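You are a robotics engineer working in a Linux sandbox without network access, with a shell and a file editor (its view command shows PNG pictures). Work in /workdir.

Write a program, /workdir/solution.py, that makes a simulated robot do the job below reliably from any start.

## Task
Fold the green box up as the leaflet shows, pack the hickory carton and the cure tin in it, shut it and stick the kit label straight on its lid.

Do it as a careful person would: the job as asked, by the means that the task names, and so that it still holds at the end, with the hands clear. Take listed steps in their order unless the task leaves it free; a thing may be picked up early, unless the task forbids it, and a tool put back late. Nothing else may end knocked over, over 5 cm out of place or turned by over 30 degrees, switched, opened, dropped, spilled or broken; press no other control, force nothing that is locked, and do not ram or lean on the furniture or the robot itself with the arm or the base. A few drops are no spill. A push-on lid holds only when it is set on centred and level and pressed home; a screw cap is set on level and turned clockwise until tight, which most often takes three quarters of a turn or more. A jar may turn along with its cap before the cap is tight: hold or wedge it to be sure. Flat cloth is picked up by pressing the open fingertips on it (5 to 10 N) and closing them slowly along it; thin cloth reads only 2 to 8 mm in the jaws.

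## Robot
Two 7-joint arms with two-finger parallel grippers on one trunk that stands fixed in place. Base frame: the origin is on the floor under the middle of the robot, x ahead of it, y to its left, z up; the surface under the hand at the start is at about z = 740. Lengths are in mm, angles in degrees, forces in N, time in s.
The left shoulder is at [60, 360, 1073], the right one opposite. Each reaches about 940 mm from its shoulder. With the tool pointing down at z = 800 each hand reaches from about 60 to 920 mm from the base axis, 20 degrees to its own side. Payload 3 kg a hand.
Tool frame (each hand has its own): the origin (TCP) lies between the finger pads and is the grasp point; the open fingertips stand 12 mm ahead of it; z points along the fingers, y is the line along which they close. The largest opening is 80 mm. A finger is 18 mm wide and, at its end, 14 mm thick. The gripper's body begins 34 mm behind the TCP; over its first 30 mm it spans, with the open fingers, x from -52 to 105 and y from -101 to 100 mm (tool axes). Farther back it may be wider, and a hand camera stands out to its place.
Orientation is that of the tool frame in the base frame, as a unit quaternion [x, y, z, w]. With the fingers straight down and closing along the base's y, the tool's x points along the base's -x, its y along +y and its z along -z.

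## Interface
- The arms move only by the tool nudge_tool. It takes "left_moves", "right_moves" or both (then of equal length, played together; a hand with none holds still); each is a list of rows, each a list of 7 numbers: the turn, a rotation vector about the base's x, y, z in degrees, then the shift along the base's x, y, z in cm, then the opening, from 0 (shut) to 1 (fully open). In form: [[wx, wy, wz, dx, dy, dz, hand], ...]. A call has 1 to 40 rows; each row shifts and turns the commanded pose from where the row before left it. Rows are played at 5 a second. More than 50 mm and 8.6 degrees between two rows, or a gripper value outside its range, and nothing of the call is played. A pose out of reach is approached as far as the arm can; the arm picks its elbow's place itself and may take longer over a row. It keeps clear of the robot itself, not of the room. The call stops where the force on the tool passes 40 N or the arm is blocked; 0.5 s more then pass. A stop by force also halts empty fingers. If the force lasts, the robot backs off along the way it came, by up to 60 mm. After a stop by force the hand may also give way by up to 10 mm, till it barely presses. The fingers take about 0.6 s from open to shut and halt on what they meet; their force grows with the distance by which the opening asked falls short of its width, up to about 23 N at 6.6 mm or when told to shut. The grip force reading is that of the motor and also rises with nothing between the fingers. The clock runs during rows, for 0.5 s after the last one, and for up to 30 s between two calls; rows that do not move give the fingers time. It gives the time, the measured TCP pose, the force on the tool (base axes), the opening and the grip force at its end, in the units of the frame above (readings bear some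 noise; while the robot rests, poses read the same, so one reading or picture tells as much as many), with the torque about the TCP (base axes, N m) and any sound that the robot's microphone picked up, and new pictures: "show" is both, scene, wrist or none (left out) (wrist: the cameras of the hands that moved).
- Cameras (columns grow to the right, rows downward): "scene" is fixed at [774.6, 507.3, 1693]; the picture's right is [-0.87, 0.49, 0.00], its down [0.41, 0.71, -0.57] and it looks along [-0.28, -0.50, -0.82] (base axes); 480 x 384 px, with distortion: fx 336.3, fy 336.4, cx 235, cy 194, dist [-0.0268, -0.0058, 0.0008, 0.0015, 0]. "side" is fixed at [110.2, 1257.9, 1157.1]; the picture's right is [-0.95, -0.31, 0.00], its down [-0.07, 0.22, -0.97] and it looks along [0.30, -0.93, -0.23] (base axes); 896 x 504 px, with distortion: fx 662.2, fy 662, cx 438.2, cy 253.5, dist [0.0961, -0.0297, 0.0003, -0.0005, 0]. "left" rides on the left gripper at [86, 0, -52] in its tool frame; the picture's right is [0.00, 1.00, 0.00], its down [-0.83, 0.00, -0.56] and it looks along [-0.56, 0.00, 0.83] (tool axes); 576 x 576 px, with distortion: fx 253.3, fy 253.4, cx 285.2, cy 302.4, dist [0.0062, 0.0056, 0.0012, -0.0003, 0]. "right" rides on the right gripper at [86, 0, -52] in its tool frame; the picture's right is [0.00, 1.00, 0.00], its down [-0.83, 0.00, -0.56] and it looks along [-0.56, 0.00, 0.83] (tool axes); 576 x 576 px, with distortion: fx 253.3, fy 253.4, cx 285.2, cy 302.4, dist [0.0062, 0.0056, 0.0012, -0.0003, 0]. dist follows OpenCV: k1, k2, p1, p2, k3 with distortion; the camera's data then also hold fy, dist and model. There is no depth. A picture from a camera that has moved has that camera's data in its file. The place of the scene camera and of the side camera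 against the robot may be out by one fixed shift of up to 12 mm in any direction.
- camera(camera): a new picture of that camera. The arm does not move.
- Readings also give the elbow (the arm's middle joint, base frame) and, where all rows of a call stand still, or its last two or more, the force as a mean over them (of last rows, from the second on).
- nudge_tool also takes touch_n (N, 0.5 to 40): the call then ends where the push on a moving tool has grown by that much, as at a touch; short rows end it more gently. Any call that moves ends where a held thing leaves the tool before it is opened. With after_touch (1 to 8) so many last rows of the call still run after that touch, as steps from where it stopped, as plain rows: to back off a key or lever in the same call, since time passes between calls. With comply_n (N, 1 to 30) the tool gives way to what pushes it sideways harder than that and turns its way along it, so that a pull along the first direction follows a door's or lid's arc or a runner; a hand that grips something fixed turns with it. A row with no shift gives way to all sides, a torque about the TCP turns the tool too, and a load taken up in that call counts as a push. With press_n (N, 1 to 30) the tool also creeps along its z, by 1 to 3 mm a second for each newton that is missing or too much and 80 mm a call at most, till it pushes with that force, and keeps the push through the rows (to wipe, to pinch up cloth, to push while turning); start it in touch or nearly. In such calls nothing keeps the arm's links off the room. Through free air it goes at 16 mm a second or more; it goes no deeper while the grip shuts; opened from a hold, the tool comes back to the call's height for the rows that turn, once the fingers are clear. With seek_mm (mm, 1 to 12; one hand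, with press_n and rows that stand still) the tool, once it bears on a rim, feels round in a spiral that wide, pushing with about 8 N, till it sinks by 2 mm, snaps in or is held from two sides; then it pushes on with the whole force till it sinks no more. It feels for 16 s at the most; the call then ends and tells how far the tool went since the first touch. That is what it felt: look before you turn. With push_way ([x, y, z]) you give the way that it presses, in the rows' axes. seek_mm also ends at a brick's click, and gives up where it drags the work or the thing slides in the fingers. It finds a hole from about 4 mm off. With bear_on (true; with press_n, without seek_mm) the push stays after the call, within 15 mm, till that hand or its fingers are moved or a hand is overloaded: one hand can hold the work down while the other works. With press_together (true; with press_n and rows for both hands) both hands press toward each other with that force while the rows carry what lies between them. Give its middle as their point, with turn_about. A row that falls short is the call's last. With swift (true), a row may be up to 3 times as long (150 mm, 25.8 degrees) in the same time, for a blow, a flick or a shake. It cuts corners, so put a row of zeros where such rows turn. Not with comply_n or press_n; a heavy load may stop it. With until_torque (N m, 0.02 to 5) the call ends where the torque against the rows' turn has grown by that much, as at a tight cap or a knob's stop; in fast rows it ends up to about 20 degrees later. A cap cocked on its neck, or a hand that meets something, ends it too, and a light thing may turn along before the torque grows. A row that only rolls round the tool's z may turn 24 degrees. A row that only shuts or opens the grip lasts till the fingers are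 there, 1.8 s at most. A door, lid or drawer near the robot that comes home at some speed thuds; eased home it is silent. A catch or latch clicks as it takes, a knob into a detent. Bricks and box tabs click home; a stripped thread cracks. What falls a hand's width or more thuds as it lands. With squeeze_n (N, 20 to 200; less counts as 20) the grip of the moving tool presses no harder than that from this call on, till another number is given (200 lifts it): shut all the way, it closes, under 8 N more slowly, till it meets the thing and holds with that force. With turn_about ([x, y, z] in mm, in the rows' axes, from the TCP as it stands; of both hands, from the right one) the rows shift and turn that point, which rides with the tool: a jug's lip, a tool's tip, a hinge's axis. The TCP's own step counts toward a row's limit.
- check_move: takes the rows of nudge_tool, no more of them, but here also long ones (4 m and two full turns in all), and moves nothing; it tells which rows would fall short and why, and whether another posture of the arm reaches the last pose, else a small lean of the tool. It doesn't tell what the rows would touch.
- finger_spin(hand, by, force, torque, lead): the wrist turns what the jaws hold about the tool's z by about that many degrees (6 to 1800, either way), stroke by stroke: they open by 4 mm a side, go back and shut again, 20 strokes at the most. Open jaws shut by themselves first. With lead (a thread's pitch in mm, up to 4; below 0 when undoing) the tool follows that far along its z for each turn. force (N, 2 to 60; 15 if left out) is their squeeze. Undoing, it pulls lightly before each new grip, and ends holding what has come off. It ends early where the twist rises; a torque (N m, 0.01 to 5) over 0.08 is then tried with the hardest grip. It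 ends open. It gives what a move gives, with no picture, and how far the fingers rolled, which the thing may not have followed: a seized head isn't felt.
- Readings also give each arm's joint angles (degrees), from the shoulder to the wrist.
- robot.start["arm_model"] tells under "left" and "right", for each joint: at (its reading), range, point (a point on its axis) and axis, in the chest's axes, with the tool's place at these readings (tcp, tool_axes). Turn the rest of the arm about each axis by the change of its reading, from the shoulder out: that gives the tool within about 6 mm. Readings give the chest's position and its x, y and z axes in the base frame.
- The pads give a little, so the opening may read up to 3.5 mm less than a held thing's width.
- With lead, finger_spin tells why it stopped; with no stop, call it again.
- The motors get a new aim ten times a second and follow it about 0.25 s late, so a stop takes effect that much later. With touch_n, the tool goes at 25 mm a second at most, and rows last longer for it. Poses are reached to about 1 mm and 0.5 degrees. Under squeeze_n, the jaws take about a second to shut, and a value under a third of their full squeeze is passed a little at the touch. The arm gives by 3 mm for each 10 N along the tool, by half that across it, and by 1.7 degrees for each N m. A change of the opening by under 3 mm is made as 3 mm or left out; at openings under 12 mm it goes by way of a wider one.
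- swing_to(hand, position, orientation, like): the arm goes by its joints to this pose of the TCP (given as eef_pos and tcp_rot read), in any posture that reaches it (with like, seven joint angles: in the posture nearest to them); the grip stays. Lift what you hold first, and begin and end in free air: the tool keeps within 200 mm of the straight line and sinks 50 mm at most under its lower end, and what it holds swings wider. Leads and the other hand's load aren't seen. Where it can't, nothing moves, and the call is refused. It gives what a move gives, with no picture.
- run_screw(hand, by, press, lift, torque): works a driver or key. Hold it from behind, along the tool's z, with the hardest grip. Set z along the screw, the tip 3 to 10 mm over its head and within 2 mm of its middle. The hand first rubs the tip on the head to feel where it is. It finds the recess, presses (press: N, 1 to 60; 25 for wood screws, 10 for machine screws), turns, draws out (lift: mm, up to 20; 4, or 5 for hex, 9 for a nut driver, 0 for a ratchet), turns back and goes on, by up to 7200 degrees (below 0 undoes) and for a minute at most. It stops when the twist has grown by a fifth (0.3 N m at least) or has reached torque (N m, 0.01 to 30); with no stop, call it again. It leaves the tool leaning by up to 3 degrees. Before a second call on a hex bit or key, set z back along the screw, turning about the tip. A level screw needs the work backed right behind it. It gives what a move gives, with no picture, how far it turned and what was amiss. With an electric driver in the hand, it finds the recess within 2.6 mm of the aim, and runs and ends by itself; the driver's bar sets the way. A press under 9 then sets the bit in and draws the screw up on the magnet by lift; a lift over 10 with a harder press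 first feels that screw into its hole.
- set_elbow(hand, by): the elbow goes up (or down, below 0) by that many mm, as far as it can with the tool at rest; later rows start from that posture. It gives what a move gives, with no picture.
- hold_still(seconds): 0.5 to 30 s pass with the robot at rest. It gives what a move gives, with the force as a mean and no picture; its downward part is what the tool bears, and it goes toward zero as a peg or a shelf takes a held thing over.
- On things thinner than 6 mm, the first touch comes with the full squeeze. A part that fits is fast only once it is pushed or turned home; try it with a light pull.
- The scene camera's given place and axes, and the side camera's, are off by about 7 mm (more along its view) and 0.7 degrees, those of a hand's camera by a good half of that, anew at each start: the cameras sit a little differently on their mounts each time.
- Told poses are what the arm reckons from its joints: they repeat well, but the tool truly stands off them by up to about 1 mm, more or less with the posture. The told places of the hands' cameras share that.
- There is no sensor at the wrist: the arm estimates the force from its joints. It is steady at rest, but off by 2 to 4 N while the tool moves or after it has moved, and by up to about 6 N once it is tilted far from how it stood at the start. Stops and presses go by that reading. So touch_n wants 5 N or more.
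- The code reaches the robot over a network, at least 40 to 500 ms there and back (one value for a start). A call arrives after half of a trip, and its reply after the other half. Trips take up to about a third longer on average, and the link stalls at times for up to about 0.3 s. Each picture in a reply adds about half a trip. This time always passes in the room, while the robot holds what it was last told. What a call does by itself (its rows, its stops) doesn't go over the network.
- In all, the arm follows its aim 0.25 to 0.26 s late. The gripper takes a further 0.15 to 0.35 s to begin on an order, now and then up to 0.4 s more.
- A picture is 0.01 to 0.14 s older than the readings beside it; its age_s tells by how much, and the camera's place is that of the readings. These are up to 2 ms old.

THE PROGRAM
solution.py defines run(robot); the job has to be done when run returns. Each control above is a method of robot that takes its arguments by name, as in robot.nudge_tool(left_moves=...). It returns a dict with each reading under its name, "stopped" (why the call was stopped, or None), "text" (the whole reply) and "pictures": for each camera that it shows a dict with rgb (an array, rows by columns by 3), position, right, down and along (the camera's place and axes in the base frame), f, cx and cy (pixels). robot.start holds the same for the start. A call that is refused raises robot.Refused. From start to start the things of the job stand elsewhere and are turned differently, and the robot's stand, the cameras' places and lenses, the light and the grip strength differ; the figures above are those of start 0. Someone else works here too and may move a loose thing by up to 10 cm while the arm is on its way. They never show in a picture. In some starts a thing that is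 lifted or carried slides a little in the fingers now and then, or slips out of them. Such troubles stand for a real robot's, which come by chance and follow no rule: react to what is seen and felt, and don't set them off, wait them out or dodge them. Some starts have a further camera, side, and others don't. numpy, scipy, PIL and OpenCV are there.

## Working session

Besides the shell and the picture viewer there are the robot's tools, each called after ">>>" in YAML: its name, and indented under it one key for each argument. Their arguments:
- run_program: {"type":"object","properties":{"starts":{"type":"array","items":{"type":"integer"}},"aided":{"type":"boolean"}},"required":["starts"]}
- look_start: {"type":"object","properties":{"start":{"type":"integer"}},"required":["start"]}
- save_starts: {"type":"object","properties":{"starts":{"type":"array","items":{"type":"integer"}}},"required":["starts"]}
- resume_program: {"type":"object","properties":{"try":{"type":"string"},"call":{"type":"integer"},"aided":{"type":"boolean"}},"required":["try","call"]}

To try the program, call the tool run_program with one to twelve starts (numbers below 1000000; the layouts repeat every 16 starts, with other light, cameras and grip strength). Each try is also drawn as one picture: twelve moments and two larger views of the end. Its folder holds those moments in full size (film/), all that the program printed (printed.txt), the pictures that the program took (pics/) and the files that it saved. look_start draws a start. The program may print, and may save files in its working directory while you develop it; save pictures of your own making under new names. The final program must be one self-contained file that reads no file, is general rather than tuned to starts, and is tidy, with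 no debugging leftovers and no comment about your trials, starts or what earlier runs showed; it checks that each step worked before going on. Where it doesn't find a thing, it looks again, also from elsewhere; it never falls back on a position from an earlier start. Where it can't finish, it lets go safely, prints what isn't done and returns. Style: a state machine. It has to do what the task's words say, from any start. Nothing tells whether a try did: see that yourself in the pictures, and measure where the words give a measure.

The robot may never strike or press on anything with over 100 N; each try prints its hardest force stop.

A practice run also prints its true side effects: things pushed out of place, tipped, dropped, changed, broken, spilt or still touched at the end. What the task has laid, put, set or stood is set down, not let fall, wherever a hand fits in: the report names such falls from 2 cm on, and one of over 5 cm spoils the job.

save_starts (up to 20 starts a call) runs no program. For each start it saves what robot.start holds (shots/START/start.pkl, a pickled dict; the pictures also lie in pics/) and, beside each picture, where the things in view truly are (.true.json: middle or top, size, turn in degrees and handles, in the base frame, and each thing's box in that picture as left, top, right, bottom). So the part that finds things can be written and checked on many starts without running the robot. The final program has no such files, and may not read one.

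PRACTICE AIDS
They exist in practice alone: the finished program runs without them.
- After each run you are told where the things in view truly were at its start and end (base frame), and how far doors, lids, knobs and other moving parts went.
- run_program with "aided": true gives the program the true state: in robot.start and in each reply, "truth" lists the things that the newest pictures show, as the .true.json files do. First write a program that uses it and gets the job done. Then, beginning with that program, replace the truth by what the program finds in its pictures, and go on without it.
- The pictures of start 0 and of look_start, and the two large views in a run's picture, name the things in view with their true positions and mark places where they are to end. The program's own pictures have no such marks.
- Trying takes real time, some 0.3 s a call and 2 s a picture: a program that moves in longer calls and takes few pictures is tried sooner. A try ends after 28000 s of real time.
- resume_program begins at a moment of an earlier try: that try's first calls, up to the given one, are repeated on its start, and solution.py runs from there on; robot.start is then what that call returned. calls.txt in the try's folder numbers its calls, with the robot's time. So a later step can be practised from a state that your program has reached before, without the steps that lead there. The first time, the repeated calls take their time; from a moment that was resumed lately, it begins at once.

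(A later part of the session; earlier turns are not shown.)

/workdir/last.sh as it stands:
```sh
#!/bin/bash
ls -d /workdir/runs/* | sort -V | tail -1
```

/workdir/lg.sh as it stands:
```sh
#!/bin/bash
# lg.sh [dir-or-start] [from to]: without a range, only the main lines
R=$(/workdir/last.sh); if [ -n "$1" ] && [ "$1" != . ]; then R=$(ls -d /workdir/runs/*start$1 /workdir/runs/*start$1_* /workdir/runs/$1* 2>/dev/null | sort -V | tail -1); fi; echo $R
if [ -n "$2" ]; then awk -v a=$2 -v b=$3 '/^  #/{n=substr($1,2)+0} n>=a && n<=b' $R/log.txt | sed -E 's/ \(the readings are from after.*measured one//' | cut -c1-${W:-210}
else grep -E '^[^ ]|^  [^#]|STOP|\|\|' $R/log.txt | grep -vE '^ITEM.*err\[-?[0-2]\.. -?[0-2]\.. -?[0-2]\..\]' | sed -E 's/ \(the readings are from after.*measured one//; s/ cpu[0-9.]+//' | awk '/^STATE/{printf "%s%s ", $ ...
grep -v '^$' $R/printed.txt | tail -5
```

```bash
cd /workdir; cat src/f_job.py; cat dev/dbg.py
```

```text
# ---------------------------------------------------------------- the job

class Job:
    """The state machine. Each state looks, hands over if its part is done, and else acts and comes again."""

    VISITS = 7

    def __init__(self, robot):
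        self.arms = Arms(robot)
        self.mounts = {side: np.zeros(6) for side in SIDES}
        self.box = self.room = self.label = None
        self.edge = 0.0
        self.lies = {}
        self.packed = set()
        self.worked = []       # creases that were bent since the last look
        self.fresh = False     # nothing was touched since the last look
        self.carrier = None    # the hand that carries an item

    def run(self, state=None):
        state, visits = state or self.survey, Counter()
        while state:
            visits[state] += 1
            if visits[state] > self.VISITS:
                print(f"Not done: gave up at the step '{state.__doc__.splitlines()[0]}' and did not go on.")
                break
            try:
                state = state()
            except Trouble as trouble:
                print(f"{state.__name__}: {trouble}")
                self.let_go()
        self.let_go()

    def let_go(self):
        """Set down what is carried, open both hands and take them up."""
        arms = self.arms
        arms.frame, self.fresh = TABLE, False
        for side in sorted(SIDES, key=lambda side: -arms.at(side).tip[2]):
            try:
                here = arms.at(side)
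                if side == self.carrier and arms.gap(side) > arms.asked_gap[side] + 1:
                    arms.one(side, [moved(here, 0, 0, 5 - here.tip[2])], step=5, touch_n=6)
                    here = arms.at(side)
                if here.tip[2] < 290:
                    clear = drawn_back(here, 50)
                    arms.one(side, [jaws(arms.gap(side) + 24)] * 3 + [clear, moved(clear, 0, 0, max(0, 290 - clear.tip[2]))],
                             step=20)
            except Trouble as trouble:
                print(f"letting go: {trouble}")
        self.carrier = None

    # ------------------------------------------------------------ looking

    def snap(self, paths):
        self.arms.both({side: path + [STILL] * 2 for side, path in paths.items()}, step=45, angle=8.4, show="wrist")
        return [View(self.arms, side, self.mounts[side]) for side in paths]

    def lookout(self, side, v=20):
        """The way to a place from which this hand's camera sees the whole box."""
        goal, here = mirrored(side, way((250, v, 360), lean(20) * OUTWARD, 80)), self.arms.at(side)
        path = []
        if here.tip[2] < 280:
            path.append(Way(vec(side * max(side * here.tip[0], 210), here.tip[1], 290)))
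        if (goal.turn * here.turn.inv()).magnitude() > np.radians(130):
            path.append(way((side * 230, v, 320), FORWARD))
        return path + [goal]

    def look(self):
        """Measure the box with both hand cameras, and make its frame the arms' frame."""
        box, arms = self.box, self.arms
        if not self.fresh:
            views = []
            for v in (20, -70, 110):
                middle = placed(box.pose, MIDDLE * (box["back"] < 30))
                arms.frame = vec(np.clip(middle[0] - 60 * (box["back"] < 30), 420, 600), np.clip(middle[1], 0, 210), WORK_YAW)
                views = self.snap({side: self.lookout(side, v) for side in SIDES})
                if follow_box(box, views, self.worked) > 0.6:
                    break
            else:
                raise Trouble("the box does not look as it should")
            for side in SIDES:
                arms.spread_elbow(side)
            self.worked, self.fresh, self.views = [], True, views
        arms.frame = box.pose.copy()
        return box

    def bend(self, creases):
        """Note what the creases should come to in the move that follows."""
        for crease, angle in creases.items():
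            self.box[crease] = angle
        self.worked, self.fresh = self.worked + list(creases), False

    def bring_box(self, side, grip, x, y):
        goal = vec(x, y, WORK_YAW)
        if self.is_off(goal, 8, 2):
            self.box.state[:3] = goal
            carry_box(self.arms, side, grip, goal)
        self.fresh = False

    def is_off(self, goal, distance, angle):
        pose = self.box.pose
        return np.linalg.norm(pose[:2] - goal[:2]) > distance or abs(wrap(pose[2] - goal[2])) > angle

    @property
    def flat_pose(self):
        return vec(self.edge + 165, WORK_Y[LEFT], WORK_YAW)

    @property
    def work_x(self):
        return float(np.clip(500, self.edge + 85, self.edge + 235))

    # ------------------------------------------------------------ states

    def survey(self):
        """find the things on the table"""
        self.arms.frame, views = TABLE, []
        for left, right in (((400, 300, 180), (400, -150, 180)), ((540, 330, 90), (540, -100, 120)),
                            ((540, 200, 269), (540, -200, 270))):
            views += self.snap({side: [way((x, y, 300), upright(heading), 80)]
                                for side, (x, y, heading) in zip(SIDES, (left, right))})
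        self.box = find_blank(views)
        if self.box is None:
            raise Trouble("the blank is not in sight")
        spread = np.r_[20, 20, 10, np.zeros(len(SLOT))]
        fit_edges(self.box, views, spread, (12, 8))
        if fit_edges(self.box, views, spread, mounts=list(self.mounts.values())) < 0.7:
            raise Trouble("the blank is not clearly seen")
        self.edge = find_table_edge(views)
        self.label = find_label(views, self.edge)
        self.lies = {item: find_item(item, views, self.edge) for item in ITEMS}
        if self.label is None or None in self.lies.values():
            raise Trouble("the label, the carton or the tin is not in sight")
        self.room = Room(views, self.edge, self.box.hulls() + [footprint(lie) for lie in self.lies.values()],
                         [placed(self.label.pose, FEEDER)])
        self.arms.both({LEFT: [way((500, 300, 300), upright(180))]}, step=45, angle=8.4)
        return self.clear_table

    def clear_table(self):
        """move the carton and the tin out of the way"""
        banned = work_area(slide_paths(self.box.pose, self.flat_pose), self.work_x)
        in_way = [item for item in ITEMS if (banned & Plan.cover([footprint(self.lies[item], -8)])).any()]
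        if not in_way:
            return self.place_blank
        item = max(in_way, key=lambda item: self.lies[item].pose[1])
        lie = self.locate(item)
        others = Plan.cover([footprint(self.lies[other], 45) for other in ITEMS if other != item])
        goal = parking_place(lie, banned | others, self.room, self.edge)
        if goal is None:
            raise Trouble(f"there is no room for the {item.name}")
        grip = self.pick(item, 34)
        above = way((*goal[:2], grip.tip[2] + 34), upright(goal[2]) * upright(0).inv() * ITEM_GRIP)
        self.arms.one(LEFT, [above])
        self.lies[item] = Lie(goal, lie.size)
        self.set_down(moved(above, 0, 0, -34), 80)
        self.locate(item)
        return self.clear_table

    def place_blank(self):
        """slide the blank to where it is folded"""
        arms = self.arms
        self.look()
        if not self.is_off(self.flat_pose, 20, 5) and abs(self.box.pose[0] - self.flat_pose[0]) < 10:
            return self.raise_front
        plan = next_cage(slide_paths(self.box.pose, self.flat_pose), self.room)
        if plan is None:
            raise Trouble("there is no way to get at the blank")
        cage, poses = plan

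        def caged(stages):
            return {side: [way(in_notch(edges, pose[None], turn, play)[0] + Z * z, turn, 0) for pose, z, play in stages]
                    for side, (edges, turn) in cage.items()}

        arms.frame, self.fresh = TABLE, False
        arms.both(caged([(poses[0], 150, 9), (poses[0], 14, 9)]), step=45, angle=8.4)
        arms.both(caged([(poses[0], 0.9, 9), (poses[0], 0.9, 2.5)]), step=3)
        arms.both(caged([(pose, 0.9, 2.5) for pose in poses[1:]]), step=11, loaded=True)
        self.box.state[:3] = poses[-1]
        arms.both(caged([(poses[-1], 3, 8), (poses[-1], 150, 8)]), step=40)
        return self.place_blank

    def raise_front(self):
        """fold up the front wall"""
        box = self.look()
        if box["front"] > 58:
            return self.raise_back
        if box["front"] < 12 and self.is_off(self.flat_pose, 26, 8):
            return self.place_blank
        angle = box["front"]
        self.bend({"front": 75})
        fold_front_wall(self.arms, angle)
        return self.raise_front

    def raise_back(self):
        """fold up the back wall"""
        arms, box = self.arms, self.look()
        if box["back"] > 52:
            return self.fold_ears
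        if box["back"] < 24:
            grip = pinch_front_wall(arms, RIGHT, box["front"])
            self.bring_box(RIGHT, grip, min(self.work_x, self.edge + 175), WORK_Y[LEFT])
            self.bend({"back": 36})
            crease_back_wall(arms, grip)
        else:
            slope = box["back"] + 0.75 * box["lid"]
            self.bend({"back": 64})
            fold_back_wall(arms, slope)
        return self.raise_back

    def fold_ears(self):
        """fold in the four ears"""
        arms, box = self.arms, self.look()
        for side in SIDES:
            ears = [ear for ear in ("back ear", "front ear") if box[ear, side] < 58]
            if ears:
                grip = pinch_front_wall(arms, -side, box["front"])
                self.bring_box(-side, grip, self.work_x, WORK_Y[side])
                arms.press(-side, 8, bear_on=True)
                self.bend({(ear, side): 78 for ear in ears})
                if "back ear" in ears:
                    fold_back_ear(arms, side, box["back"])
                if "front ear" in ears:
                    fold_front_ear(arms, side)
                unpinch(arms, -side)
                return self.fold_ears
        return self.roll_right

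    def roll_right(self):
        """roll the right wall over its ears"""
        return self.roll_left if self.roll(RIGHT) else self.roll_right

    def roll_left(self):
        """roll the left wall over its ears"""
        return self.pack if self.roll(LEFT) else self.roll_left

    def is_rolled(self, side):
        return self.box["outer", side] > 80 and self.box["rim", side] + self.box["inner", side] > 160

    def roll(self, side):
        arms, box = self.arms, self.look()
        if self.is_rolled(side):
            return True
        first = not self.is_rolled(-side)
        if box["outer", side] < 35 or self.is_off(vec(self.work_x, WORK_Y[side], WORK_YAW), 30, 12):
            grip = pinch_front_wall(arms, -side, box["front"])
            self.bring_box(-side, grip, self.work_x, WORK_Y[side])
            if box["outer", side] < 35:
                self.bend({("outer", side): 48})
                raise_side_flap(arms, side, grip, first)
            unpinch(arms, -side)
            return False
        if first:
            hold_by_tuck(arms, -side, box, 88, 88 + box["lid"], 30)
        else:
            pinch_front_wall(arms, -side, box["front"])
            arms.press(-side, 10, bear_on=True)
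        curled = box["rim", side] + box["inner", side] > 60
        self.bend({("outer", side): 50, ("rim", side): 45, ("inner", side): 60})
        (gather_side_flap if curled else curl_side_flap)(arms, side)
        if seat_side_wall(arms, side):
            box.state[[SLOT[name, side] for name in ("outer", "rim", "inner", "front ear", "back ear")]] = 90
            box["front"] = box["back"] = 90
            self.worked = [("outer", side)]
        unpinch(arms, -side, 200)
        return False

    def pack(self):
        """pack the carton and the tin"""
        arms, box = self.arms, self.look()
        for item, u in zip(ITEMS, (40, -40)):
            if item in self.packed:
                continue
            lie = self.locate(item)
            grip = self.pick(item, 95)
            arms.frame, self.fresh = box.pose.copy(), False
            turn = lean(-np.sign(u) * 8) * FORWARD * upright(0).inv() * ITEM_GRIP
            z = grip.tip[2] + CARD + 6
            arms.one(LEFT, [way((-260, -25, 107), turn), way((u, -25, 107), turn), way((u, 0, 85), turn),
                            way((u, 5, 50), turn)])
            self.set_down(way((u, 5, z), turn), lie.size[1] + 12)
            arms.one(LEFT, [way((u, -30, 115), turn), way((-230, -30, 150), turn)])
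            self.packed.add(item)
            return self.pack
        return self.fold_wings

    def fold_wings(self):
        """fold in the lid's wings"""
        arms, box = self.arms, self.look()
        sides = [side for side in (RIGHT, LEFT) if box["wing", side] < 66]
        if not sides:
            return self.fold_tuck
        side = sides[0]
        if side == RIGHT and self.is_off(vec(self.work_x, WORK_Y[RIGHT], WORK_YAW), 25, 6):
            self.bring_box(LEFT, pinch_side_wall(arms, LEFT), self.work_x, WORK_Y[RIGHT])
            unpinch(arms, LEFT)
            return self.fold_wings
        self.bend({("wing", side): 85})
        hold_by_tuck(arms, -side, box, 90, 101)
        fold_wing(arms, side, 101)
        unpinch(arms, -side, 220)
        return self.fold_wings

    def fold_tuck(self):
        """crease the tuck flap"""
        arms, box = self.arms, self.look()
        if box["tuck"] > 35:
            return self.shut
        grip = pinch_side_wall(arms, LEFT)
        arms.press(LEFT, 10, bear_on=True)
        hold_by_tuck(arms, RIGHT, box, 90, 101)
        self.bend({"tuck": 53, "lid": 0})
        box["lid"] = -20
        fold_tuck(arms, RIGHT)
        unpinch(arms, RIGHT, 220)
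        self.bring_box(LEFT, grip, self.work_x - 10, SHUT_Y)
        unpinch(arms, LEFT)
        return self.fold_tuck

    def shut(self):
        """shut the lid"""
        arms, box = self.arms, self.look()
        if box.lid_slope > 174:
            return self.stick_label
        slope, tuck = box.lid_slope, box["tuck"]
        self.bend({"lid": 90})
        box["tuck"] = box["wing", LEFT] = box["wing", RIGHT] = 90
        shut_lid(arms, slope, tuck)
        return self.shut

    def stick_label(self):
        """stick the label on the lid"""
        arms, box = self.arms, self.look()
        side = self.face_label()
        peel_label(arms, side)
        arms.frame, self.fresh = box.pose.copy(), False
        arms.one(side, [way((side * 150, -20, 210), rot(X, 45) * upright(90 - 90 * side)),
                        way((LABEL_SPOT[0], 0, 190), rot(X, 45) * upright(90 - 90 * side))], step=20)
        lay_label(arms, side, 89)
        for v in (2, -36):
            press_on_lid(arms, -side, LABEL_SPOT[0], v)
        return self.finish

    def finish(self):
        """check the result"""
        self.look()
        return None

    # ------------------------------------------------------------ items and label

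    def face_label(self):
        """Bring a hand over the label's free end, measure the label and make its frame the arms' frame."""
        arms = self.arms
        for side in (RIGHT, LEFT):
            arms.frame = self.label.pose.copy()
            turn = rot(X, 25) * upright(90 - 90 * side)
            if arms.can_reach(side, [way((0, -60, 200), turn), way((0, -90, 70), turn), way((0, -38, 77), turn)]):
                break
        else:
            raise Trouble("the label is out of reach")
        views = self.snap({side: [way((0, -20, 230), upright(90 - 90 * side), 80)]})
        if fit_edges(self.label, views, vec(6, 6, 3, 0)) < 0.6:
            raise Trouble("the label is not clearly seen")
        arms.frame = self.label.pose.copy()
        arms.one(side, [way((0, -85, 130), turn, 56)], step=40)
        return side

    def locate(self, item):
        """Look at an item from near by; where it is gone, look for it all over the left of the table."""
        self.arms.frame, views = TABLE, []
        x, y = self.lies[item].pose[:2]
        for spot, heading in (((np.clip(x - 20, 400, 760), np.clip(y, 200, 620), 190), 180), ((450, 300, 300), 180),
                              ((600, 330, 300), 90), ((600, 200, 300), 180), ((600, 250, 300), 260)):
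            views += self.snap({LEFT: [way(spot, upright(heading), 80)]})
            lie = find_item(item, views, self.edge)
            if lie:
                self.lies[item] = lie
                return lie
        raise Trouble(f"the {item.name} is not in sight")

    def pick(self, item, lift):
        """Take an item across its width with the left hand and lift it. Gives the grip."""
        arms = self.arms
        for _ in range(3):
            pose, size = self.lies[item]
            headings = [180 + wrap(pose[2] + flip - 180) for flip in (0, 180)]
            heading = max((h for h in headings if 70 <= h <= 265),
                          key=lambda h: min(20, self.room.clearance(pose * (1, 1, 0) + hand_footprint(h)).min()) - abs(h - 180) / 100)
            grip = way((*pose[:2], size[2] - 10), rot(Z, heading) * ITEM_GRIP, 80)
            lie = find_item(item, self.snap({LEFT: [moved(grip, 0, 0, 130), moved(grip, 0, 0, 70)]}), self.edge)
            if lie is None:
                self.locate(item)
                continue
            self.lies[item] = lie
            if np.linalg.norm(lie.pose[:2] - pose[:2]) < 8 and abs(wrap(lie.pose[2] - pose[2], 180)) < 6:
                break
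        else:
            raise Trouble(f"the {item.name} does not keep still")
        arms.one(LEFT, [moved(grip, 0, 0, 18)])
        if arms.one(LEFT, [grip], step=5, touch_n=8):
            raise Trouble(f"the fingers met something beside the {item.name}")
        arms.one(LEFT, [jaws(size[1] - 6)] * 2)
        if abs(arms.gap(LEFT) - size[1] + 1.5) > 3:
            raise Trouble(f"the {item.name} is not in the jaws")
        self.carrier = LEFT
        arms.one(LEFT, [moved(grip, 0, 0, lift)._replace(gap=None)])
        return grip

    def set_down(self, place, gap):
        """Lower the carried item until it stands, at place or a little above it, and let go."""
        arms = self.arms
        arms.one(LEFT, [moved(place, 0, 0, 14)])
        arms.one(LEFT, [moved(place, 0, 0, -1)], step=4, touch_n=6)
        arms.one(LEFT, [jaws(gap)] * 3 + [moved(place, 0, 0, 55)._replace(gap=gap)])
        self.carrier = None


ITEM_GRIP = lean(-8) * upright(0)


def run(robot):
    Job(robot).run()


# ================================================================ DEBUG LAYER
import os as _os, pickle as _pk, sys as _sys, time as _time, base64 as _b64, zlib as _zl, traceback as _tb
np.set_printoptions(precision=1, suppress=True, linewidth=250, formatter={'float': lambda x: '%.0f' % x})
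_log = open('log.txt', 'w')
def print(*a):
    _log.write(' '.join(str(x) for x in a)+'\n'); _log.flush()
_NAMES = {'front': 'front wall', 'back': 'back wall', 'lid': 'lid', 'tuck': 'tuck flap', 'outer': 'outer wall', 'rim': 'wall top', 'inner': 'inner wall', 'front ear': 'front ear', 'back ear': 'back ear', 'wing': 'lid wing'}
_SH = {'front': 'F', 'back': 'B', 'lid': 'lid', 'tuck': 'tk', 'outer': 'O', 'rim': 'T', 'inner': 'I', 'front ear': 'fe', 'back ear': 'be', 'wing': 'w'}
def _tn(c): return 'green box '+(_NAMES[c] if isinstance(c, str) else HAND[c[1]]+' '+_NAMES[c[0]])
def _sh(c): return _SH[c] if isinstance(c, str) else HAND[c[1]][0].upper()+_SH[c[0]]
class _D: n = 0; job = None; truth = {}; fresh = {}; looks = 0; reading = None
def _where():
    f = _sys._getframe(2); out = []
    while f and f.f_code.co_name != 'run':
        if f.f_code.co_name not in ('both', 'one', 'sided', 'press', 'call', '<lambda>', '<dictcomp>') and not f.f_code.co_name.startswith('_'): out.append('%s:%d' % (f.f_code.co_name, f.f_lineno))
        f = f.f_back
    return out[0] if out else ''
class _Spy:
    def __init__(s, robot): s.r = robot; s.start = robot.start; s.Refused = robot.Refused
    def __getattr__(s, name):
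        def call(**kw):
            _D.n += 1; r = getattr(s.r, name)(**kw)
            if name != 'nudge_tool':
                print('  #%d %s %s' % (_D.n, name, r['text'][:150].replace('\n', ' / ') if name == 'check_move' else (np.array(kw['like']), np.array(r[kw['hand']+'_joint angles'])) if name == 'swing_to' else '')); return r
            _D.fresh = {t['name']: t for t in r.get('truth') or []}; _D.truth.update(_D.fresh); a = _D.job.arms; old = a.reading; a.reading = _D.reading = r
            t = '  #%d %s t=%.0f' % (_D.n, _where(), r['time_s'])
            for side in SIDES:
                if HAND[side]+'_moves' in kw: t += ' | %s%s F%s g%.1f' % (HAND[side][0], np.array2string(a.at(side).tip, formatter={'float': lambda x: '%.1f' % x}), a.force(side), a.gap(side))
            a.reading = old
            if r['stopped']: t += ' TOUCH' if 'as much as was asked' in r['stopped'] else ' STOP: '+str(r['stopped'])[:200]
            extra = [l for l in r['text'].split('\n') if not l.startswith(('left_', 'right_', 'time_s', 'chest', 'left joints', 'right joints', 'stops so far')) and l.strip() and l != r['stopped']]
            if 'out of reach' in r['text'] or 'blocked' in r['text']: t += ' J%s%s' % (np.array(r['left_joint angles']), np.array(r['right_joint angles']))
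            if extra: t += ' || '+' / '.join(extra)[:250]
            b = _D.fresh.get('green box')
            if b:
                t += ' ## '+' '.join('%s=%.0f' % (_sh(c), _D.fresh[_tn(c)]['now']) for c in SLOT if _tn(c) in _D.fresh and 1.5 < abs(_D.fresh[_tn(c)]['now']) and not (abs(_D.fresh[_tn(c)]['now']-90) < 3 and c[0] in ('outer', 'rim', 'inner', 'front ear', 'back ear')))
                t += ' box%s y%.0f' % (local(a.frame, vec(*b['centre']))[:2], wrap(b['yaw']-a.frame[2])) + (' tilt%d' % b['tilt'] if b['tilt'] else '')
            print(t); return r
        return call
def _pack_reading(r):
    r = {k: v for k, v in r.items() if k != 'arm_model'}
    r['pictures'] = {k: dict(p, rgb=cv2.imencode('.png', np.asarray(p['rgb']))[1]) for k, p in r['pictures'].items()}
    return r
_follow = follow_box
def follow_box(box, views, worked=(), **kw):
    prior = box.state.copy(); t0 = _time.process_time(); q = _follow(box, views, worked, **kw); T = _D.fresh; _D.looks += 1
    _pk.dump(dict(reading=_pack_reading(_D.reading), prior=prior, worked=list(worked), mounts=_D.job.mounts, result=box.state.copy(), truth=dict(_D.truth), kw=kw), open('look%03d.pkl' % _D.n, 'wb'))
    t = 'LOOK #%d q=%.2f %s cpu%.1f' % (_D.n, q, box.pose, _time.process_time()-t0)
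    if 'green box' in T: t += ' err[%.1f %.1f %.1f]' % (*(box.pose[:2]-T['green box']['centre'][:2]), wrap(box.pose[2]-T['green box']['yaw']))
    for c in SLOT:
        tr = T.get(_tn(c), {}).get('now')
        if (abs(box[c]) > 3 or abs(tr or 0) > 3) and not (abs(box[c]-90) < 4 and abs((tr or 90)-90) < 4 and not isinstance(c, str)): t += ' %s=%.0f' % (_sh(c), box[c])+('(%.0f)' % tr if tr is not None and abs(tr-box[c]) > 3 else '')
    print(t)
    if CHEAT and 'green box' in T:
        for c in SLOT:
            if _tn(c) in T and abs(T[_tn(c)]['now']-box[c]) > 6: box[c] = T[_tn(c)]['now']
        if np.linalg.norm(box.pose[:2]-T['green box']['centre'][:2]) > 4: box.state[:3] = (*T['green box']['centre'][:2], T['green box']['yaw'])
        return 1
    return q
_find_item = find_item
def find_item(item, views, *a, **k):
    lie = _find_item(item, views, *a, **k); T = _D.truth.get(item.name)
    print('ITEM', item.name, lie and (lie.pose, lie.size[2]), T and lie and 'err[%.1f %.1f %.1f]' % (*(lie.pose[:2]-T['centre'][:2]), wrap(lie.pose[2]-T['yaw'], 180))); return lie
def _save_job(job, name):
    d = {k: v for k, v in job.__dict__.items() if k not in ('arms', 'views')}
    d['box'] = job.box and job.box.state; d['label'] = job.label and job.label.state; d['room'] = job.room and np.clip(job.room.distance, -60, 120).round().astype(np.int8)
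    d['lies'] = {i.name: l and tuple(l) for i, l in job.lies.items()}; d['packed'] = [i.name for i in job.packed]; d['asked'] = job.arms.asked_gap; d['state'] = name; d['n'] = _D.n
    open('state%03d.bin' % _D.n, 'wb').write(_b64.b64encode(_zl.compress(_pk.dumps(d))))
def _load_job(job, blob):
    d = _pk.loads(_zl.decompress(_b64.b64decode(blob))); N = {i.name: i for i in ITEMS}
    job.arms.asked_gap = d.pop('asked'); name = d.pop('state'); _D.n = d.pop('n'); job.__dict__.update(d); job.fresh = False
    job.box = Box(d['box']); job.label = Label(d['label'][:3], d['label'][3]); job.room = Room.__new__(Room); job.room.distance = d['room'].astype(float)
    job.lies = {N[k]: Lie(*l) for k, l in d['lies'].items()}; job.packed = {N[k] for k in d['packed']}
    return getattr(job, FIRST or name)
class _End(BaseException): pass
def _wrap_state(name):
    f = getattr(Job, name)
    def g(self):
        if name == STOP_AT: raise _End
        _save_job(self, name); print('STATE %s #%d t=%.0f' % (name, _D.n, self.arms.reading['time_s']))
        try: return f(self)
        except Trouble as e:
            print('TROUBLE', name, e); _D.troubles = getattr(_D, 'troubles', 0)+1
            if _D.troubles > MAX_TROUBLE: raise _End
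            raise
    g.__name__ = name; g.__doc__ = f.__doc__; setattr(Job, name, g)
for _n, _f in list(vars(Job).items()):
    if callable(_f) and (_f.__doc__ or 'A')[0].islower() and not _n.startswith('_'): _wrap_state(_n)
def run(robot):
    job = _D.job = Job(_Spy(robot))
    try: job.run(_load_job(job, BLOB) if BLOB else None)
    except _End: print('END')
    except Exception: print(_tb.format_exc())
    print('FINISHED #%d t=%.0f' % (_D.n, job.arms.reading['time_s']))
```

```bash
cd /workdir; for s in 13 2 12; do ./lg.sh $s; done
```

```text
/workdir/runs/083_start13
survey#0 clear_table#4 clear_table#15 clear_table#26 place_blank#26 LOOK #27 q=0.99 [556 101 -84] err[-0.6 -0.4 0.3]
place_blank#32 LOOK #33 q=0.99 [552 119 -89] err[-0.3 -0.6 0.3]
raise_front#34 raise_front#53 LOOK #54 q=0.94 [556 119 -88] err[-1.0 -0.2 -0.3] F=79 Lfe=-6 Rfe=-6
raise_back#55 raise_back#69 LOOK #70 q=0.93 [499 121 -90] err[-0.7 0.2 0.4] F=79 B=26 lid=4 Lfe=-7 Rfe=-6
raise_back#78 LOOK #79 q=0.73 [496 121 -89] err[-0.4 -0.1 0.2] F=79 B=67 lid=10 Lfe=-6 Rfe=-6
fold_ears#80 fold_ears#90 LOOK #91 q=0.84 [496 120 -89] err[-1.1 -0.1 -0.0] F=79 B=52 lid=9 Lfe=88(83) Lbe=78(74) Rfe=-7
fold_ears#105 LOOK #106 q=0.83 [500 206 -90] err[-0.5 -0.6 0.5] F=80 B=51 lid=8 Lfe=88(83) Lbe=78(74) RO=3 RI=-3(0) Rfe=88(83) Rbe=84(79)
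roll_right#107 roll_right#117 LOOK #118 q=0.78 [500 208 -90] err[-0.1 0.4 -0.3] F=79 B=53 lid=7 LO=4 LT=-3 LI=-4(-0) Lfe=89(83) Lbe=78(74) RO=42 Rfe=88(83) Rbe=83(79)
roll_right#148 LOOK #149 q=0.71 [494 206 -90] err[-1.0 0.3 -0.2] F=80 B=68 lid=10 LO=3 LI=-3 Lfe=88(82) Lbe=79(74) RO=51 RT=45(40) RI=55(65) Rfe=88(83) Rbe=83(79)
roll_right#177 LOOK #178 q=0.68 [429 45 -51] err[-0.5 0.4 -0.0] F=80 B=67 lid=16 LO=9 Lbe=78 RO=-4(11) RT=26(-3) RI=56(70) Rfe=88(65) Rbe=83(64)
  #191 raise_side_flap:1150 t=527 | r[103.9 -5.2 129.5] F[-1 -1 1] g79.6 J[-74 -81 102 151 103 84 -136][12 29 32 120 1 21 39] || right hand out of reach, approached as far as the arm can: row 9 (row 9: the arm 
TROUBLE roll_right out of reach
roll_right: out of reach
roll_right#193 LOOK #194 q=0.79 [500 206 -90] err[-0.7 -0.3 0.4] F=80 B=60 lid=15 LO=11 Lfe=87(81) Lbe=77(73) RO=19 RT=-0(4) RI=73 Rfe=66(83) Rbe=65(79)
  #204 raise_side_flap:1150 t=564 | r[102.2 -4.4 129.5] F[-1 -2 -0] g79.6 J[-95 -31 118 151 80 37 -138][40 25 6 118 29 25 19] || right hand out of reach, approached as far as the arm can: row 9 (row 9: the arm 
TROUBLE roll_right out of reach
END
FINISHED #204 t=564
/workdir/runs/083_start2
survey#0 ITEM hickory carton (array([595, 423, -61]), 21) err[3.2 -1.2 -1.0]
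ITEM cure tin (array([338, 431, 83]), 21) err[3.8 1.0 0.0]
clear_table#4 clear_table#15 ITEM hickory carton (array([595, 424, -59]), 21) err[3.0 0.0 1.0]
ITEM hickory carton (array([672, 446, -90]), 21) err[4.5 0.2 1.0]
clear_table#26 place_blank#26 LOOK #27 q=0.90 [400 125 -127] err[2.4 1.3 -0.8] tk=-4 Rw=-4(0)
place_blank#32 LOOK #33 q=0.80 [404 119 -91] err[1.6 1.6 -0.3] F=-6
raise_front#34   #48 fold_front_wall:1066 t=126 | r[55.4 -132.5 7.2] F[-0 0 0] g0.0 STOP: stopped in row 3 (left hand): the force on the tool passed its limit at 40 N ## F=17 box[3 6] y2
TROUBLE raise_front stopped in row 3 (left hand): the force on the tool passed its limit at 40 N
raise_front: stopped in row 3 (left hand): the force on the tool passed its limit at 40 N
  #49 let_go:1383 t=130 | r[269.0 65.6 110.3] F[-0 0 1] g24.0 J[-114 -49 136 116 45 78 -10][14 15 47 142 -22 30 81] || right hand out of reach, approached as far as the arm can: row 9 (row 9: the arm would meet
letting go: out of reach
raise_front#50 LOOK #51 q=0.95 [411 115 -89] err[0.6 -0.6 -0.0] F=13
raise_front#62 LOOK #63 q=0.81 [415 117 -88] err[1.8 1.5 -0.3] F=74
raise_back#64 raise_back#75 LOOK #76 q=0.84 [417 114 -89] err[2.0 1.3 -0.7] F=76 B=24 lid=5 tk=-3 Rfe=-4(-1)
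  #87 crease_back_wall:1083 t=235 | r[61.1 57.1 164.8] F[7 -11 0] g2.8 || the left forearm leant on something, up to 9 N ## F=50 B=70 lid=5 box[8 54] y1 tilt75
  #88 crease_back_wall:1084 t=237 | r[59.8 -24.8 131.2] F[3 1 -1] g2.8 || the left forearm leant on something, up to 7 N ## F=59 B=33 lid=7 box[6 19] y0 tilt41
raise_back#91 LOOK #92 q=0.84 [413 117 -91] err[1.9 2.7 -0.7] F=76 B=23 lid=3 Rfe=-4(-1) Rbe=-3(0)
  #99 crease_back_wall:1083 t=268 | r[60.5 43.4 165.0] F[0 -1 -1] g2.8 STOP: stopped in row 18 (left hand): the arm was blocked; the commanded pose is now the measured one J[-12 41 27 121 -7 20 -76][12 27 29 10
TROUBLE raise_back stopped in row 18 (left hand): the arm was blocked; the commanded pose is now the measured one
END
FINISHED #99 t=268
/workdir/runs/083_start12
survey#0 clear_table#4 clear_table#15 clear_table#26 place_blank#26 LOOK #27 q=0.99 [722 80 70] err[-0.2 0.2 0.2]
place_blank#32 LOOK #33 q=0.98 [612 67 -14] err[-1.0 -0.5 -0.3]
place_blank#38 LOOK #39 q=0.99 [589 118 -88] err[-0.2 -0.8 0.1]
place_blank#45 LOOK #46 q=0.98 [594 119 -88] err[-1.2 -0.9 -0.1]
raise_front#46 raise_front#66 LOOK #67 q=0.92 [604 117 -85] err[-1.0 -0.4 -0.2] F=74
raise_back#69 raise_back#83 LOOK #84 q=0.95 [520 120 -90] err[-0.8 -0.5 0.1] F=73 B=26
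raise_back#92 LOOK #93 q=0.77 [517 119 -89] err[-0.6 -0.5 -0.1] F=73 B=67 lid=9
fold_ears#94 fold_ears#104 LOOK #105 q=0.82 [518 117 -89] err[-0.3 -0.6 -0.3] F=74 B=51 lid=8 Lfe=87(82) Lbe=77(73)
fold_ears#119 LOOK #120 q=0.82 [521 208 -90] err[-0.7 -0.2 0.0] F=74 B=51 lid=6 LI=-3(0) Lfe=87(82) Lbe=76(72) Rfe=85(81) Rbe=81(77)
roll_right#121 roll_right#131 LOOK #132 q=0.75 [522 209 -90] err[-1.1 -0.5 -0.1] F=74 B=54 lid=7 Lfe=87(82) Lbe=76(72) RO=43 Rfe=86(81) Rbe=81(77)
roll_right#162 LOOK #163 q=0.70 [512 207 -90] err[-0.3 0.1 -0.1] F=74 B=68 lid=9 LO=3 LI=-3 Lfe=86(82) Lbe=77(72) RO=50 RT=65(38) RI=39(70) Rfe=85(81) Rbe=80(77)
  #184 seat_side_wall:1192 t=488 | r[98.7 -7.8 26.9] F[1 -3 2] g52.9 STOP: stopped in row 2 (right hand): the force on the tool passed its limit at 40 N ## F=75 B=82 lid=14 RO=73 RT=18 Rfe=86 Rbe=86 box[1 -7] y
TROUBLE roll_right stopped in row 2 (right hand): the force on the tool passed its limit at 40 N
roll_right: stopped in row 2 (right hand): the force on the tool passed its limit at 40 N
roll_right#186 LOOK #187 q=0.72 [503 211 -90] err[-1.1 -0.8 -0.2] F=74 B=66 lid=9 LO=4 LT=-3 LI=-4 Lfe=86(82) Lbe=77(72) RO=51 RT=36(15) RI=48(70) Rfe=85(81) Rbe=79
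  #212 seat_side_wall:1192 t=558 | r[97.3 -6.8 26.9] F[2 -1 0] g49.1 STOP: stopped in row 3 (right hand): the force on the tool passed its limit at 40 N ## F=75 B=81 lid=14 RO=78 RT=14 Rfe=86 box[2 -9] y0
TROUBLE roll_right stopped in row 3 (right hand): the force on the tool passed its limit at 40 N
END
FINISHED #212 t=558
```

```bash
cd /workdir; W=230 ./lg.sh 13 118 175
```

```text
/workdir/runs/083_start13
  #118 snap:1392 t=328 | l[-249.6 19.7 359.1] F[2 -3 0] g79.8 | r[250.4 19.4 361.0] F[-1 -1 -0] g79.6 ## Lfe=83 Lbe=74 RO=40 Rfe=83 Rbe=79 box[-2 0] y0
LOOK #118 q=0.78 [500 208 -90] cpu0.4 err[-0.1 0.4 -0.3] F=79 B=53 lid=7 LO=4 LT=-3 LI=-4(-0) Lfe=89(83) Lbe=78(74) RO=42 Rfe=88(83) Rbe=83(79)
  #119 swing_to (array([-42, -13, 20, 125, 26, 76, -121]), array([-42, -12, 22, 125, 24, 75, -119]))
  #120 hold_by_tuck:1214 t=334 | l[-30.1 185.6 195.8] F[1 2 -0] g63.8 ## B=52 lid=8 Lfe=83 Lbe=74 RO=40 Rbe=79 box[0 0] y0
  #121 pinch:990 t=336 | l[-30.2 185.4 196.3] F[1 2 1] g2.8 ## B=52 lid=10 tk=10 Lfe=83 Lbe=74 RO=40 Rbe=79 box[0 4] y0 tilt2
  #122 hold_by_tuck:1218 t=340 | l[-29.8 54.5 228.7] F[3 0 1] g2.8 ## F=80 B=82 lid=11 tk=2 Lfe=83 Lbe=74 Rfe=83 Rbe=79 box[0 -10] y0
  #123 hold_by_tuck:1219 t=342 | l[-29.9 55.7 227.9] F[1 -1 7] g2.8 ## F=80 B=81 lid=13 Lfe=83 Lbe=74 Rfe=83 Rbe=79 box[0 -10] y0
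  #124 curl_side_flap:1171 t=346 | r[240.9 -6.0 53.5] F[5 -2 4] g40.8 ## B=80 lid=15 Lbe=74 RO=41 Rfe=83 Rbe=79 box[-2 -8] y0
  #125 curl_side_flap:1172 t=348 | r[143.0 -6.3 107.1] F[1 -2 -1] g41.6 ## F=79 B=80 lid=15 RT=4 RI=4 box[0 -9] y0
  #126 curl_side_flap:1173 t=351 | r[95.9 -6.4 71.7] F[-1 0 5] g42.0 ## F=79 B=80 lid=15 RT=64 RI=15 Rfe=96 Rbe=95 box[0 -9] y0
  #127 curl_side_flap:1174 t=352 | r[90.6 -6.2 51.3] F[0 -0 3] g41.8 ## F=79 B=80 lid=15 RT=55 RI=62 Rfe=96 Rbe=95 box[0 -9] y0
  #128 seat_side_wall:1189 t=356 | r[100.8 -6.0 35.0] F[-8 2 4] g24.4 ## F=80 B=80 lid=14 RT=45 RI=109 box[3 -9] y0
  #129 seat_side_wall:1192 t=357 | r[99.3 -7.3 30.6] F[-4 0 1] g29.8 ## F=81 B=81 lid=13 RT=46 RI=108 box[3 -9] y0
  #130 seat_side_wall:1193 t=359 | r[98.1 -6.5 25.6] F[0 -3 22] g30.6 ## F=81 B=81 lid=13 RT=49 RI=105 box[3 -9] y0
  #131 seat_side_wall:1195 t=362 | r[105.8 -7.9 25.5] F[3 -5 24] g16.8 ## F=82 B=82 lid=12 RT=55 RI=114 box[4 -9] y0
  #132 seat_side_wall:1192 t=364 | r[101.6 -5.1 24.6] F[9 -4 20] g21.8 ## F=83 B=83 lid=12 RT=61 RI=106 box[0 -6] y-1
  #133 seat_side_wall:1193 t=366 | r[101.1 -5.2 23.9] F[8 -4 20] g21.6 ## F=84 B=84 lid=11 RT=69 RI=98 box[0 -6] y-1
  #134 seat_side_wall:1195 t=369 | r[104.5 -7.1 23.9] F[6 -2 22] g12.4 ## F=83 B=83 lid=11 RT=70 RI=106 box[0 -6] y-1
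  #135 seat_side_wall:1192 t=371 | r[102.1 -6.4 23.9] F[9 -2 22] g17.2 ## F=84 B=83 lid=11 RT=69 RI=107 box[0 -6] y-1
  #136 seat_side_wall:1193 t=373 | r[102.1 -6.4 23.9] F[9 -2 22] g17.2 ## F=84 B=84 lid=11 RT=69 RI=107 box[0 -6] y-1
  #137 seat_side_wall:1195 t=376 | r[104.2 -7.2 24.1] F[6 -1 24] g12.2 ## F=84 B=83 lid=11 RT=70 RI=106 box[0 -6] y-1
  #138 seat_side_wall:1192 t=378 | r[102.2 -6.8 23.8] F[13 -6 24] g17.2 ## F=84 B=84 lid=11 RT=69 RI=107 box[0 -6] y-1
  #139 seat_side_wall:1193 t=380 | r[102.2 -6.7 23.8] F[9 -3 22] g17.2 ## F=84 B=84 lid=11 RT=69 RI=107 box[0 -6] y-1
  #140 seat_side_wall:1195 t=382 | r[104.1 -7.6 24.1] F[5 0 21] g12.6 ## F=83 B=83 lid=11 RT=70 RI=106 box[0 -5] y-1
  #141 seat_side_wall:1192 t=384 | r[102.2 -7.1 24.1] F[9 -4 23] g17.6 ## F=84 B=84 lid=11 RT=69 RI=106 box[0 -5] y-1
  #142 seat_side_wall:1193 t=386 | r[102.2 -7.1 24.1] F[9 -4 20] g17.6 ## F=84 B=84 lid=11 RT=69 RI=106 box[0 -5] y-1
  #143 seat_side_wall:1195 t=389 | r[104.6 -7.9 24.0] F[10 -4 22] g11.0 ## F=84 B=83 lid=11 RT=69 RI=109 box[0 -5] y-1
  #144 seat_side_wall:1192 t=391 | r[102.0 -6.7 24.0] F[9 -4 23] g16.0 ## F=84 B=84 lid=11 RT=69 RI=110 box[-1 -4] y-1
  #145 seat_side_wall:1193 t=393 | r[101.9 -6.6 24.0] F[10 -4 23] g16.0 ## F=84 B=84 lid=11 RT=69 RI=109 box[-1 -4] y-1
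  #146 seat_side_wall:1195 t=396 | r[104.7 -7.2 24.3] F[8 -3 22] g12.2 ## F=83 B=83 lid=12 RT=70 RI=106 box[0 -4] y-1
  #147 seat_side_wall:1199 t=401 | r[219.6 -42.0 160.5] F[-1 0 -0] g28.2 ## B=82 lid=13 Lbe=74 RO=51 RT=40 RI=65 Rfe=83 Rbe=81 box[2 -5] y0
  #148 unpinch:997 t=404 | l[-229.9 40.7 314.9] F[2 -1 -1] g45.4 ## F=80 B=68 lid=10 RO=50 RT=40 RI=65 Rfe=83 Rbe=79 box[2 -5] y0
STATE roll_right #148 t=404
  #149 snap:1392 t=409 | l[-249.4 19.5 359.7] F[2 0 -1] g80.0 | r[250.3 19.5 360.5] F[-1 -1 0] g80.0 ## lid=10 Lfe=82 Lbe=74 RO=50 RT=40 RI=65 Rfe=83 Rbe=79 box[2 -5] y0
LOOK #149 q=0.71 [494 206 -90] cpu1.3 err[-1.0 0.3 -0.2] F=80 B=68 lid=10 LO=3 LI=-3 Lfe=88(82) Lbe=79(74) RO=51 RT=45(40) RI=55(65) Rfe=88(83) Rbe=83(79)
  #150 swing_to (array([31, -6, 0, 122, 18, 54, -69]), array([30, -5, -0, 122, 21, 55, -71]))
  #151 hold_by_tuck:1214 t=416 | l[-30.1 126.0 221.2] F[0 -0 1] g64.0 ## F=80 B=68 lid=10 Lfe=82 Lbe=74 RT=40 RI=65 Rbe=79 box[0 1] y0
  #152 pinch:990 t=418 | l[-29.4 126.3 221.1] F[1 -0 1] g2.8 ## F=80 B=68 lid=10 Lfe=82 Lbe=74 RT=40 RI=65 Rbe=79 box[0 -0] y0
  #153 hold_by_tuck:1218 t=421 | l[-30.4 47.0 228.5] F[0 1 2] g2.8 ## F=80 B=84 lid=13 Lfe=82 Lbe=74 RI=65 Rfe=83 Rbe=82 box[-1 -7] y0
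  #154 hold_by_tuck:1219 t=422 | l[-30.5 47.2 228.0] F[-0 0 6] g2.8 ## F=80 B=84 lid=13 Lfe=82 Lbe=74 RI=65 Rfe=83 Rbe=81 box[-1 -7] y0
  #155 gather_side_flap:1179 t=428 | r[122.2 -7.4 51.6] F[-0 -1 1] g80.0 ## F=80 B=82 lid=16 RO=48 RT=40 RI=65 Rfe=83 Rbe=80 box[0 -7] y0
  #156 gather_side_flap:1180 t=431 | r[89.3 -7.5 49.0] F[-6 1 0] g61.2 ## F=78 B=81 lid=16 RO=79 RT=6 RI=104 Rfe=87 box[1 -7] y0
  #157 seat_side_wall:1189 t=434 | r[92.7 -6.3 44.6] F[-21 1 21] g60.2 ## F=80 B=81 lid=17 RO=81 RT=4 RI=111 box[3 -7] y0
  #158 seat_side_wall:1192 t=435 | r[87.3 -7.1 34.9] F[-5 0 7] g65.6 ## F=84 B=84 lid=13 RT=15 RI=102 Rfe=103 Rbe=104 box[4 -7] y0
  #159 seat_side_wall:1193 t=438 | r[90.7 -7.1 23.8] F[6 -4 20] g66.0 ## F=80 B=83 lid=14 RO=74 RT=47 RI=62 Rbe=87 box[1 -6] y0
  #160 seat_side_wall:1195 t=441 | r[104.6 -7.3 23.8] F[5 -3 22] g43.2 ## F=81 B=83 lid=14 RO=68 RT=8 RI=104 Rfe=85 Rbe=86 box[0 -5] y0
  #161 seat_side_wall:1192 t=443 | r[89.7 -4.8 24.5] F[16 -5 25] g54.0 ## F=82 B=84 lid=16 RO=74 RT=42 RI=68 Rfe=100 Rbe=87 box[-6 1] y-2 tilt1
  #162 seat_side_wall:1193 t=445 | r[89.8 -4.8 24.4] F[13 -2 22] g53.2 ## F=82 B=84 lid=16 RO=73 RT=42 RI=69 Rfe=99 Rbe=87 box[-7 1] y-2 tilt1
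  #163 seat_side_wall:1195 t=448 | r[102.2 -8.8 23.6] F[6 -2 20] g42.8 ## F=82 B=82 lid=16 RO=68 RT=8 RI=105 Rfe=85 Rbe=85 box[-3 -5] y-1
  #164 seat_side_wall:1192 t=451 | r[89.2 -6.5 24.7] F[16 -4 25] g53.2 ## F=82 B=83 lid=17 RO=74 RT=33 RI=78 Rfe=99 Rbe=87 box[-7 -1] y-2 tilt1
  #165 seat_side_wall:1193 t=453 | r[88.8 -6.4 24.7] F[14 -2 21] g52.8 ## F=82 B=83 lid=17 RO=73 RT=33 RI=78 Rfe=98 Rbe=87 box[-8 -0] y-2 tilt1
  #166 seat_side_wall:1195 t=456 | r[101.4 -8.3 23.9] F[6 -6 18] g43.2 ## F=81 B=82 lid=17 RO=68 RT=8 RI=104 Rfe=85 Rbe=85 box[-4 -4] y-1 tilt1
  #167 seat_side_wall:1192 t=458 | r[89.2 -5.7 24.1] F[13 -2 20] g53.0 ## F=82 B=83 lid=18 tk=-2 RO=72 RT=44 RI=67 Rfe=98 Rbe=86 box[-8 -0] y-2 tilt1
  #168 seat_side_wall:1193 t=461 | r[88.9 -5.4 24.0] F[12 -4 20] g52.8 ## F=82 B=83 lid=18 tk=-2 RO=72 RT=44 RI=67 Rfe=98 Rbe=86 box[-9 1] y-2 tilt1
  #169 seat_side_wall:1195 t=464 | r[101.8 -8.6 23.2] F[7 -6 19] g42.4 ## F=82 B=82 lid=17 RO=67 RT=7 RI=106 Rfe=85 Rbe=85 box[-4 -4] y-1 tilt1
  #170 seat_side_wall:1192 t=466 | r[90.2 -6.1 23.3] F[15 -4 21] g52.0 ## F=82 B=83 lid=18 tk=-2 RO=70 RT=46 RI=66 Rfe=97 Rbe=86 box[-9 2] y-2 tilt1
  #171 seat_side_wall:1193 t=468 | r[89.5 -5.9 23.0] F[14 -3 22] g51.8 ## F=82 B=83 lid=18 tk=-2 RO=71 RT=46 RI=66 Rfe=97 Rbe=86 box[-10 2] y-3 tilt2
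  #172 seat_side_wall:1195 t=471 | r[101.6 -8.3 23.0] F[5 -3 19] g42.2 ## F=83 B=83 lid=16 RO=66 RT=9 RI=105 Rfe=85 Rbe=85 box[-5 -3] y-1 tilt1
  #173 seat_side_wall:1192 t=474 | r[89.7 -5.8 23.4] F[15 -2 23] g51.8 ## F=83 B=84 lid=17 tk=-2 RO=70 RT=41 RI=72 Rfe=97 Rbe=86 box[-10 2] y-2 tilt2
  #174 seat_side_wall:1193 t=476 | r[89.7 -5.6 23.2] F[14 -3 23] g51.4 ## F=83 B=84 lid=17 tk=-2 RO=70 RT=42 RI=72 Rfe=97 Rbe=86 box[-10 2] y-2 tilt2
  #175 seat_side_wall:1195 t=479 | r[102.2 -8.5 22.7] F[6 -5 19] g41.8 ## F=83 B=83 lid=16 RO=66 RT=8 RI=106 Rfe=85 Rbe=85 box[-4 -2] y-1 tilt1
```

```bash
cd /workdir; grep -n "def roll" -A48 dev/s*.py | cut -d- -f3- | cut -c1-200 | head -90; ls runs/046* runs/049* | head -30
```

```text
    h = H[s]; R = lean(14)*DOWN; back = (0, g/2+14, 0); op = g/80
    P = lambda a: E((108.2+114*cosd(a), V, 1.5+114*sind(a)), R, back, op)
    work(b, s, [E((240,V,130), R, back, op), E((240,V,60), R, back, op), P(31)], step=35, tag='behind flap')
    work(b, s, [P(a) for a in range(40, 91, 10)], step=22, loaded=[h], tag='up')
    Q = lambda e: E((104-np.interp(e, [20,80], [42,48])*cosd(e), V, 68+np.interp(e, [20,80], [42,48])*sind(e)), R, back, op)
    for es in ((80,70,60,50), (40,30,20,12)):
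        work(b, s, [Q(e) for e in es], step=10, loaded=[h], tag='roll %d' % es[-1])
    O = lambda u, z, l, g: E((u,V,z), lean(l)*DOWN, (0,-g/2,0), g/80)
    work(b, s, [O(112,45,10,g), O(112,36,6,g)], step=6, loaded=[h], tag='down')
    work(b, s, [O(111,33,3,33), (None,), O(110,31,0,25), (None,)], step=6, loaded=[h], tag='shut')
    for k in range(5):
        b.go(**{h: [(None,)]*8}, press_n=22, push_way=[0,0,-1], tag='press')
        z = b.tip(h)[2]-3
        work(b, s, [T((105.5,V,z), DOWN, 0), (None,), (None,), (None,)], step=6, tag='squeeze')
        gap = b.r[h+'_finger_gap']
        if gap < 10.2 and b.tip(h)[2] < 22.6: break
        work(b, s, [O(110,b.tip(h)[2],0,gap+8), (None,)], step=6, tag='ease')
    work(b, s, [(None,None,0.35)]*3+[T((105,V,110), DOWN, 0.35)], tag='off')
def unpinch(b, s, op=0.5):
    h = H[s]; p, R = b.pose(h)
    b.go(**{h: [(None,None,op)]*3+[(p-R.apply(Z)*50, None), (p-R.apply(Z)*50+A(s*110,-10,50), None)]}, step=30)
def pinch_ear(b, s, B):
    h = H[s]
    w = T((106,66.6-44,48), rot(X,14)*lean(10)*DOWN, 0.6)
    W = lambda a, op: about((0,66.6,1.5), X, a-90, w)[:2]+(op,)
    a = W(B, 0.6)
    work(b, s, [(a[0]+A(0,-25,60),)+a[1:], a], step=30, tag='at ear')
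    work(b, s, [(None,None,0)]*2, tag='pinch ear')
    work(b, s, [W(k, 0) for k in np.linspace(B, 91, 6)[1:]], step=8, tag='upright')
    bear(b, h, 10)
def pinch_tuck(b, s, B, lid, u=30):
    h = H[s]
    def W(B, lid, op):
        p = A(u,66.6,1.5)+rot(X,B).apply(65*Y)+rot(X,B+lid).apply(162*Y)
        return T(p, rot(X,B+lid-90)*OUT(1), op)
    a = W(B, lid, 0.8)
    work(b, s, [(a[0]-a[1].apply(Z)*60+A(0,-90,40),)+a[1:], (a[0]-a[1].apply(Z)*50,)+a[1:], a], step=35, tag='at tuck')
    work(b, s, [(None,None,0)]*2, tag='pinch tuck')
    work(b, s, [W(k, lid, 0) for k in np.linspace(B, 88, 7)[1:]], step=20, tag='upright')
    bear(b, h, 6)
runs/046_start13:
calls.txt
film
film.png
log.txt
pics
printed.txt
solution.py

runs/049_start13:
calls.txt
film
film.png
log.txt
pics
printed.txt
solution.py
```

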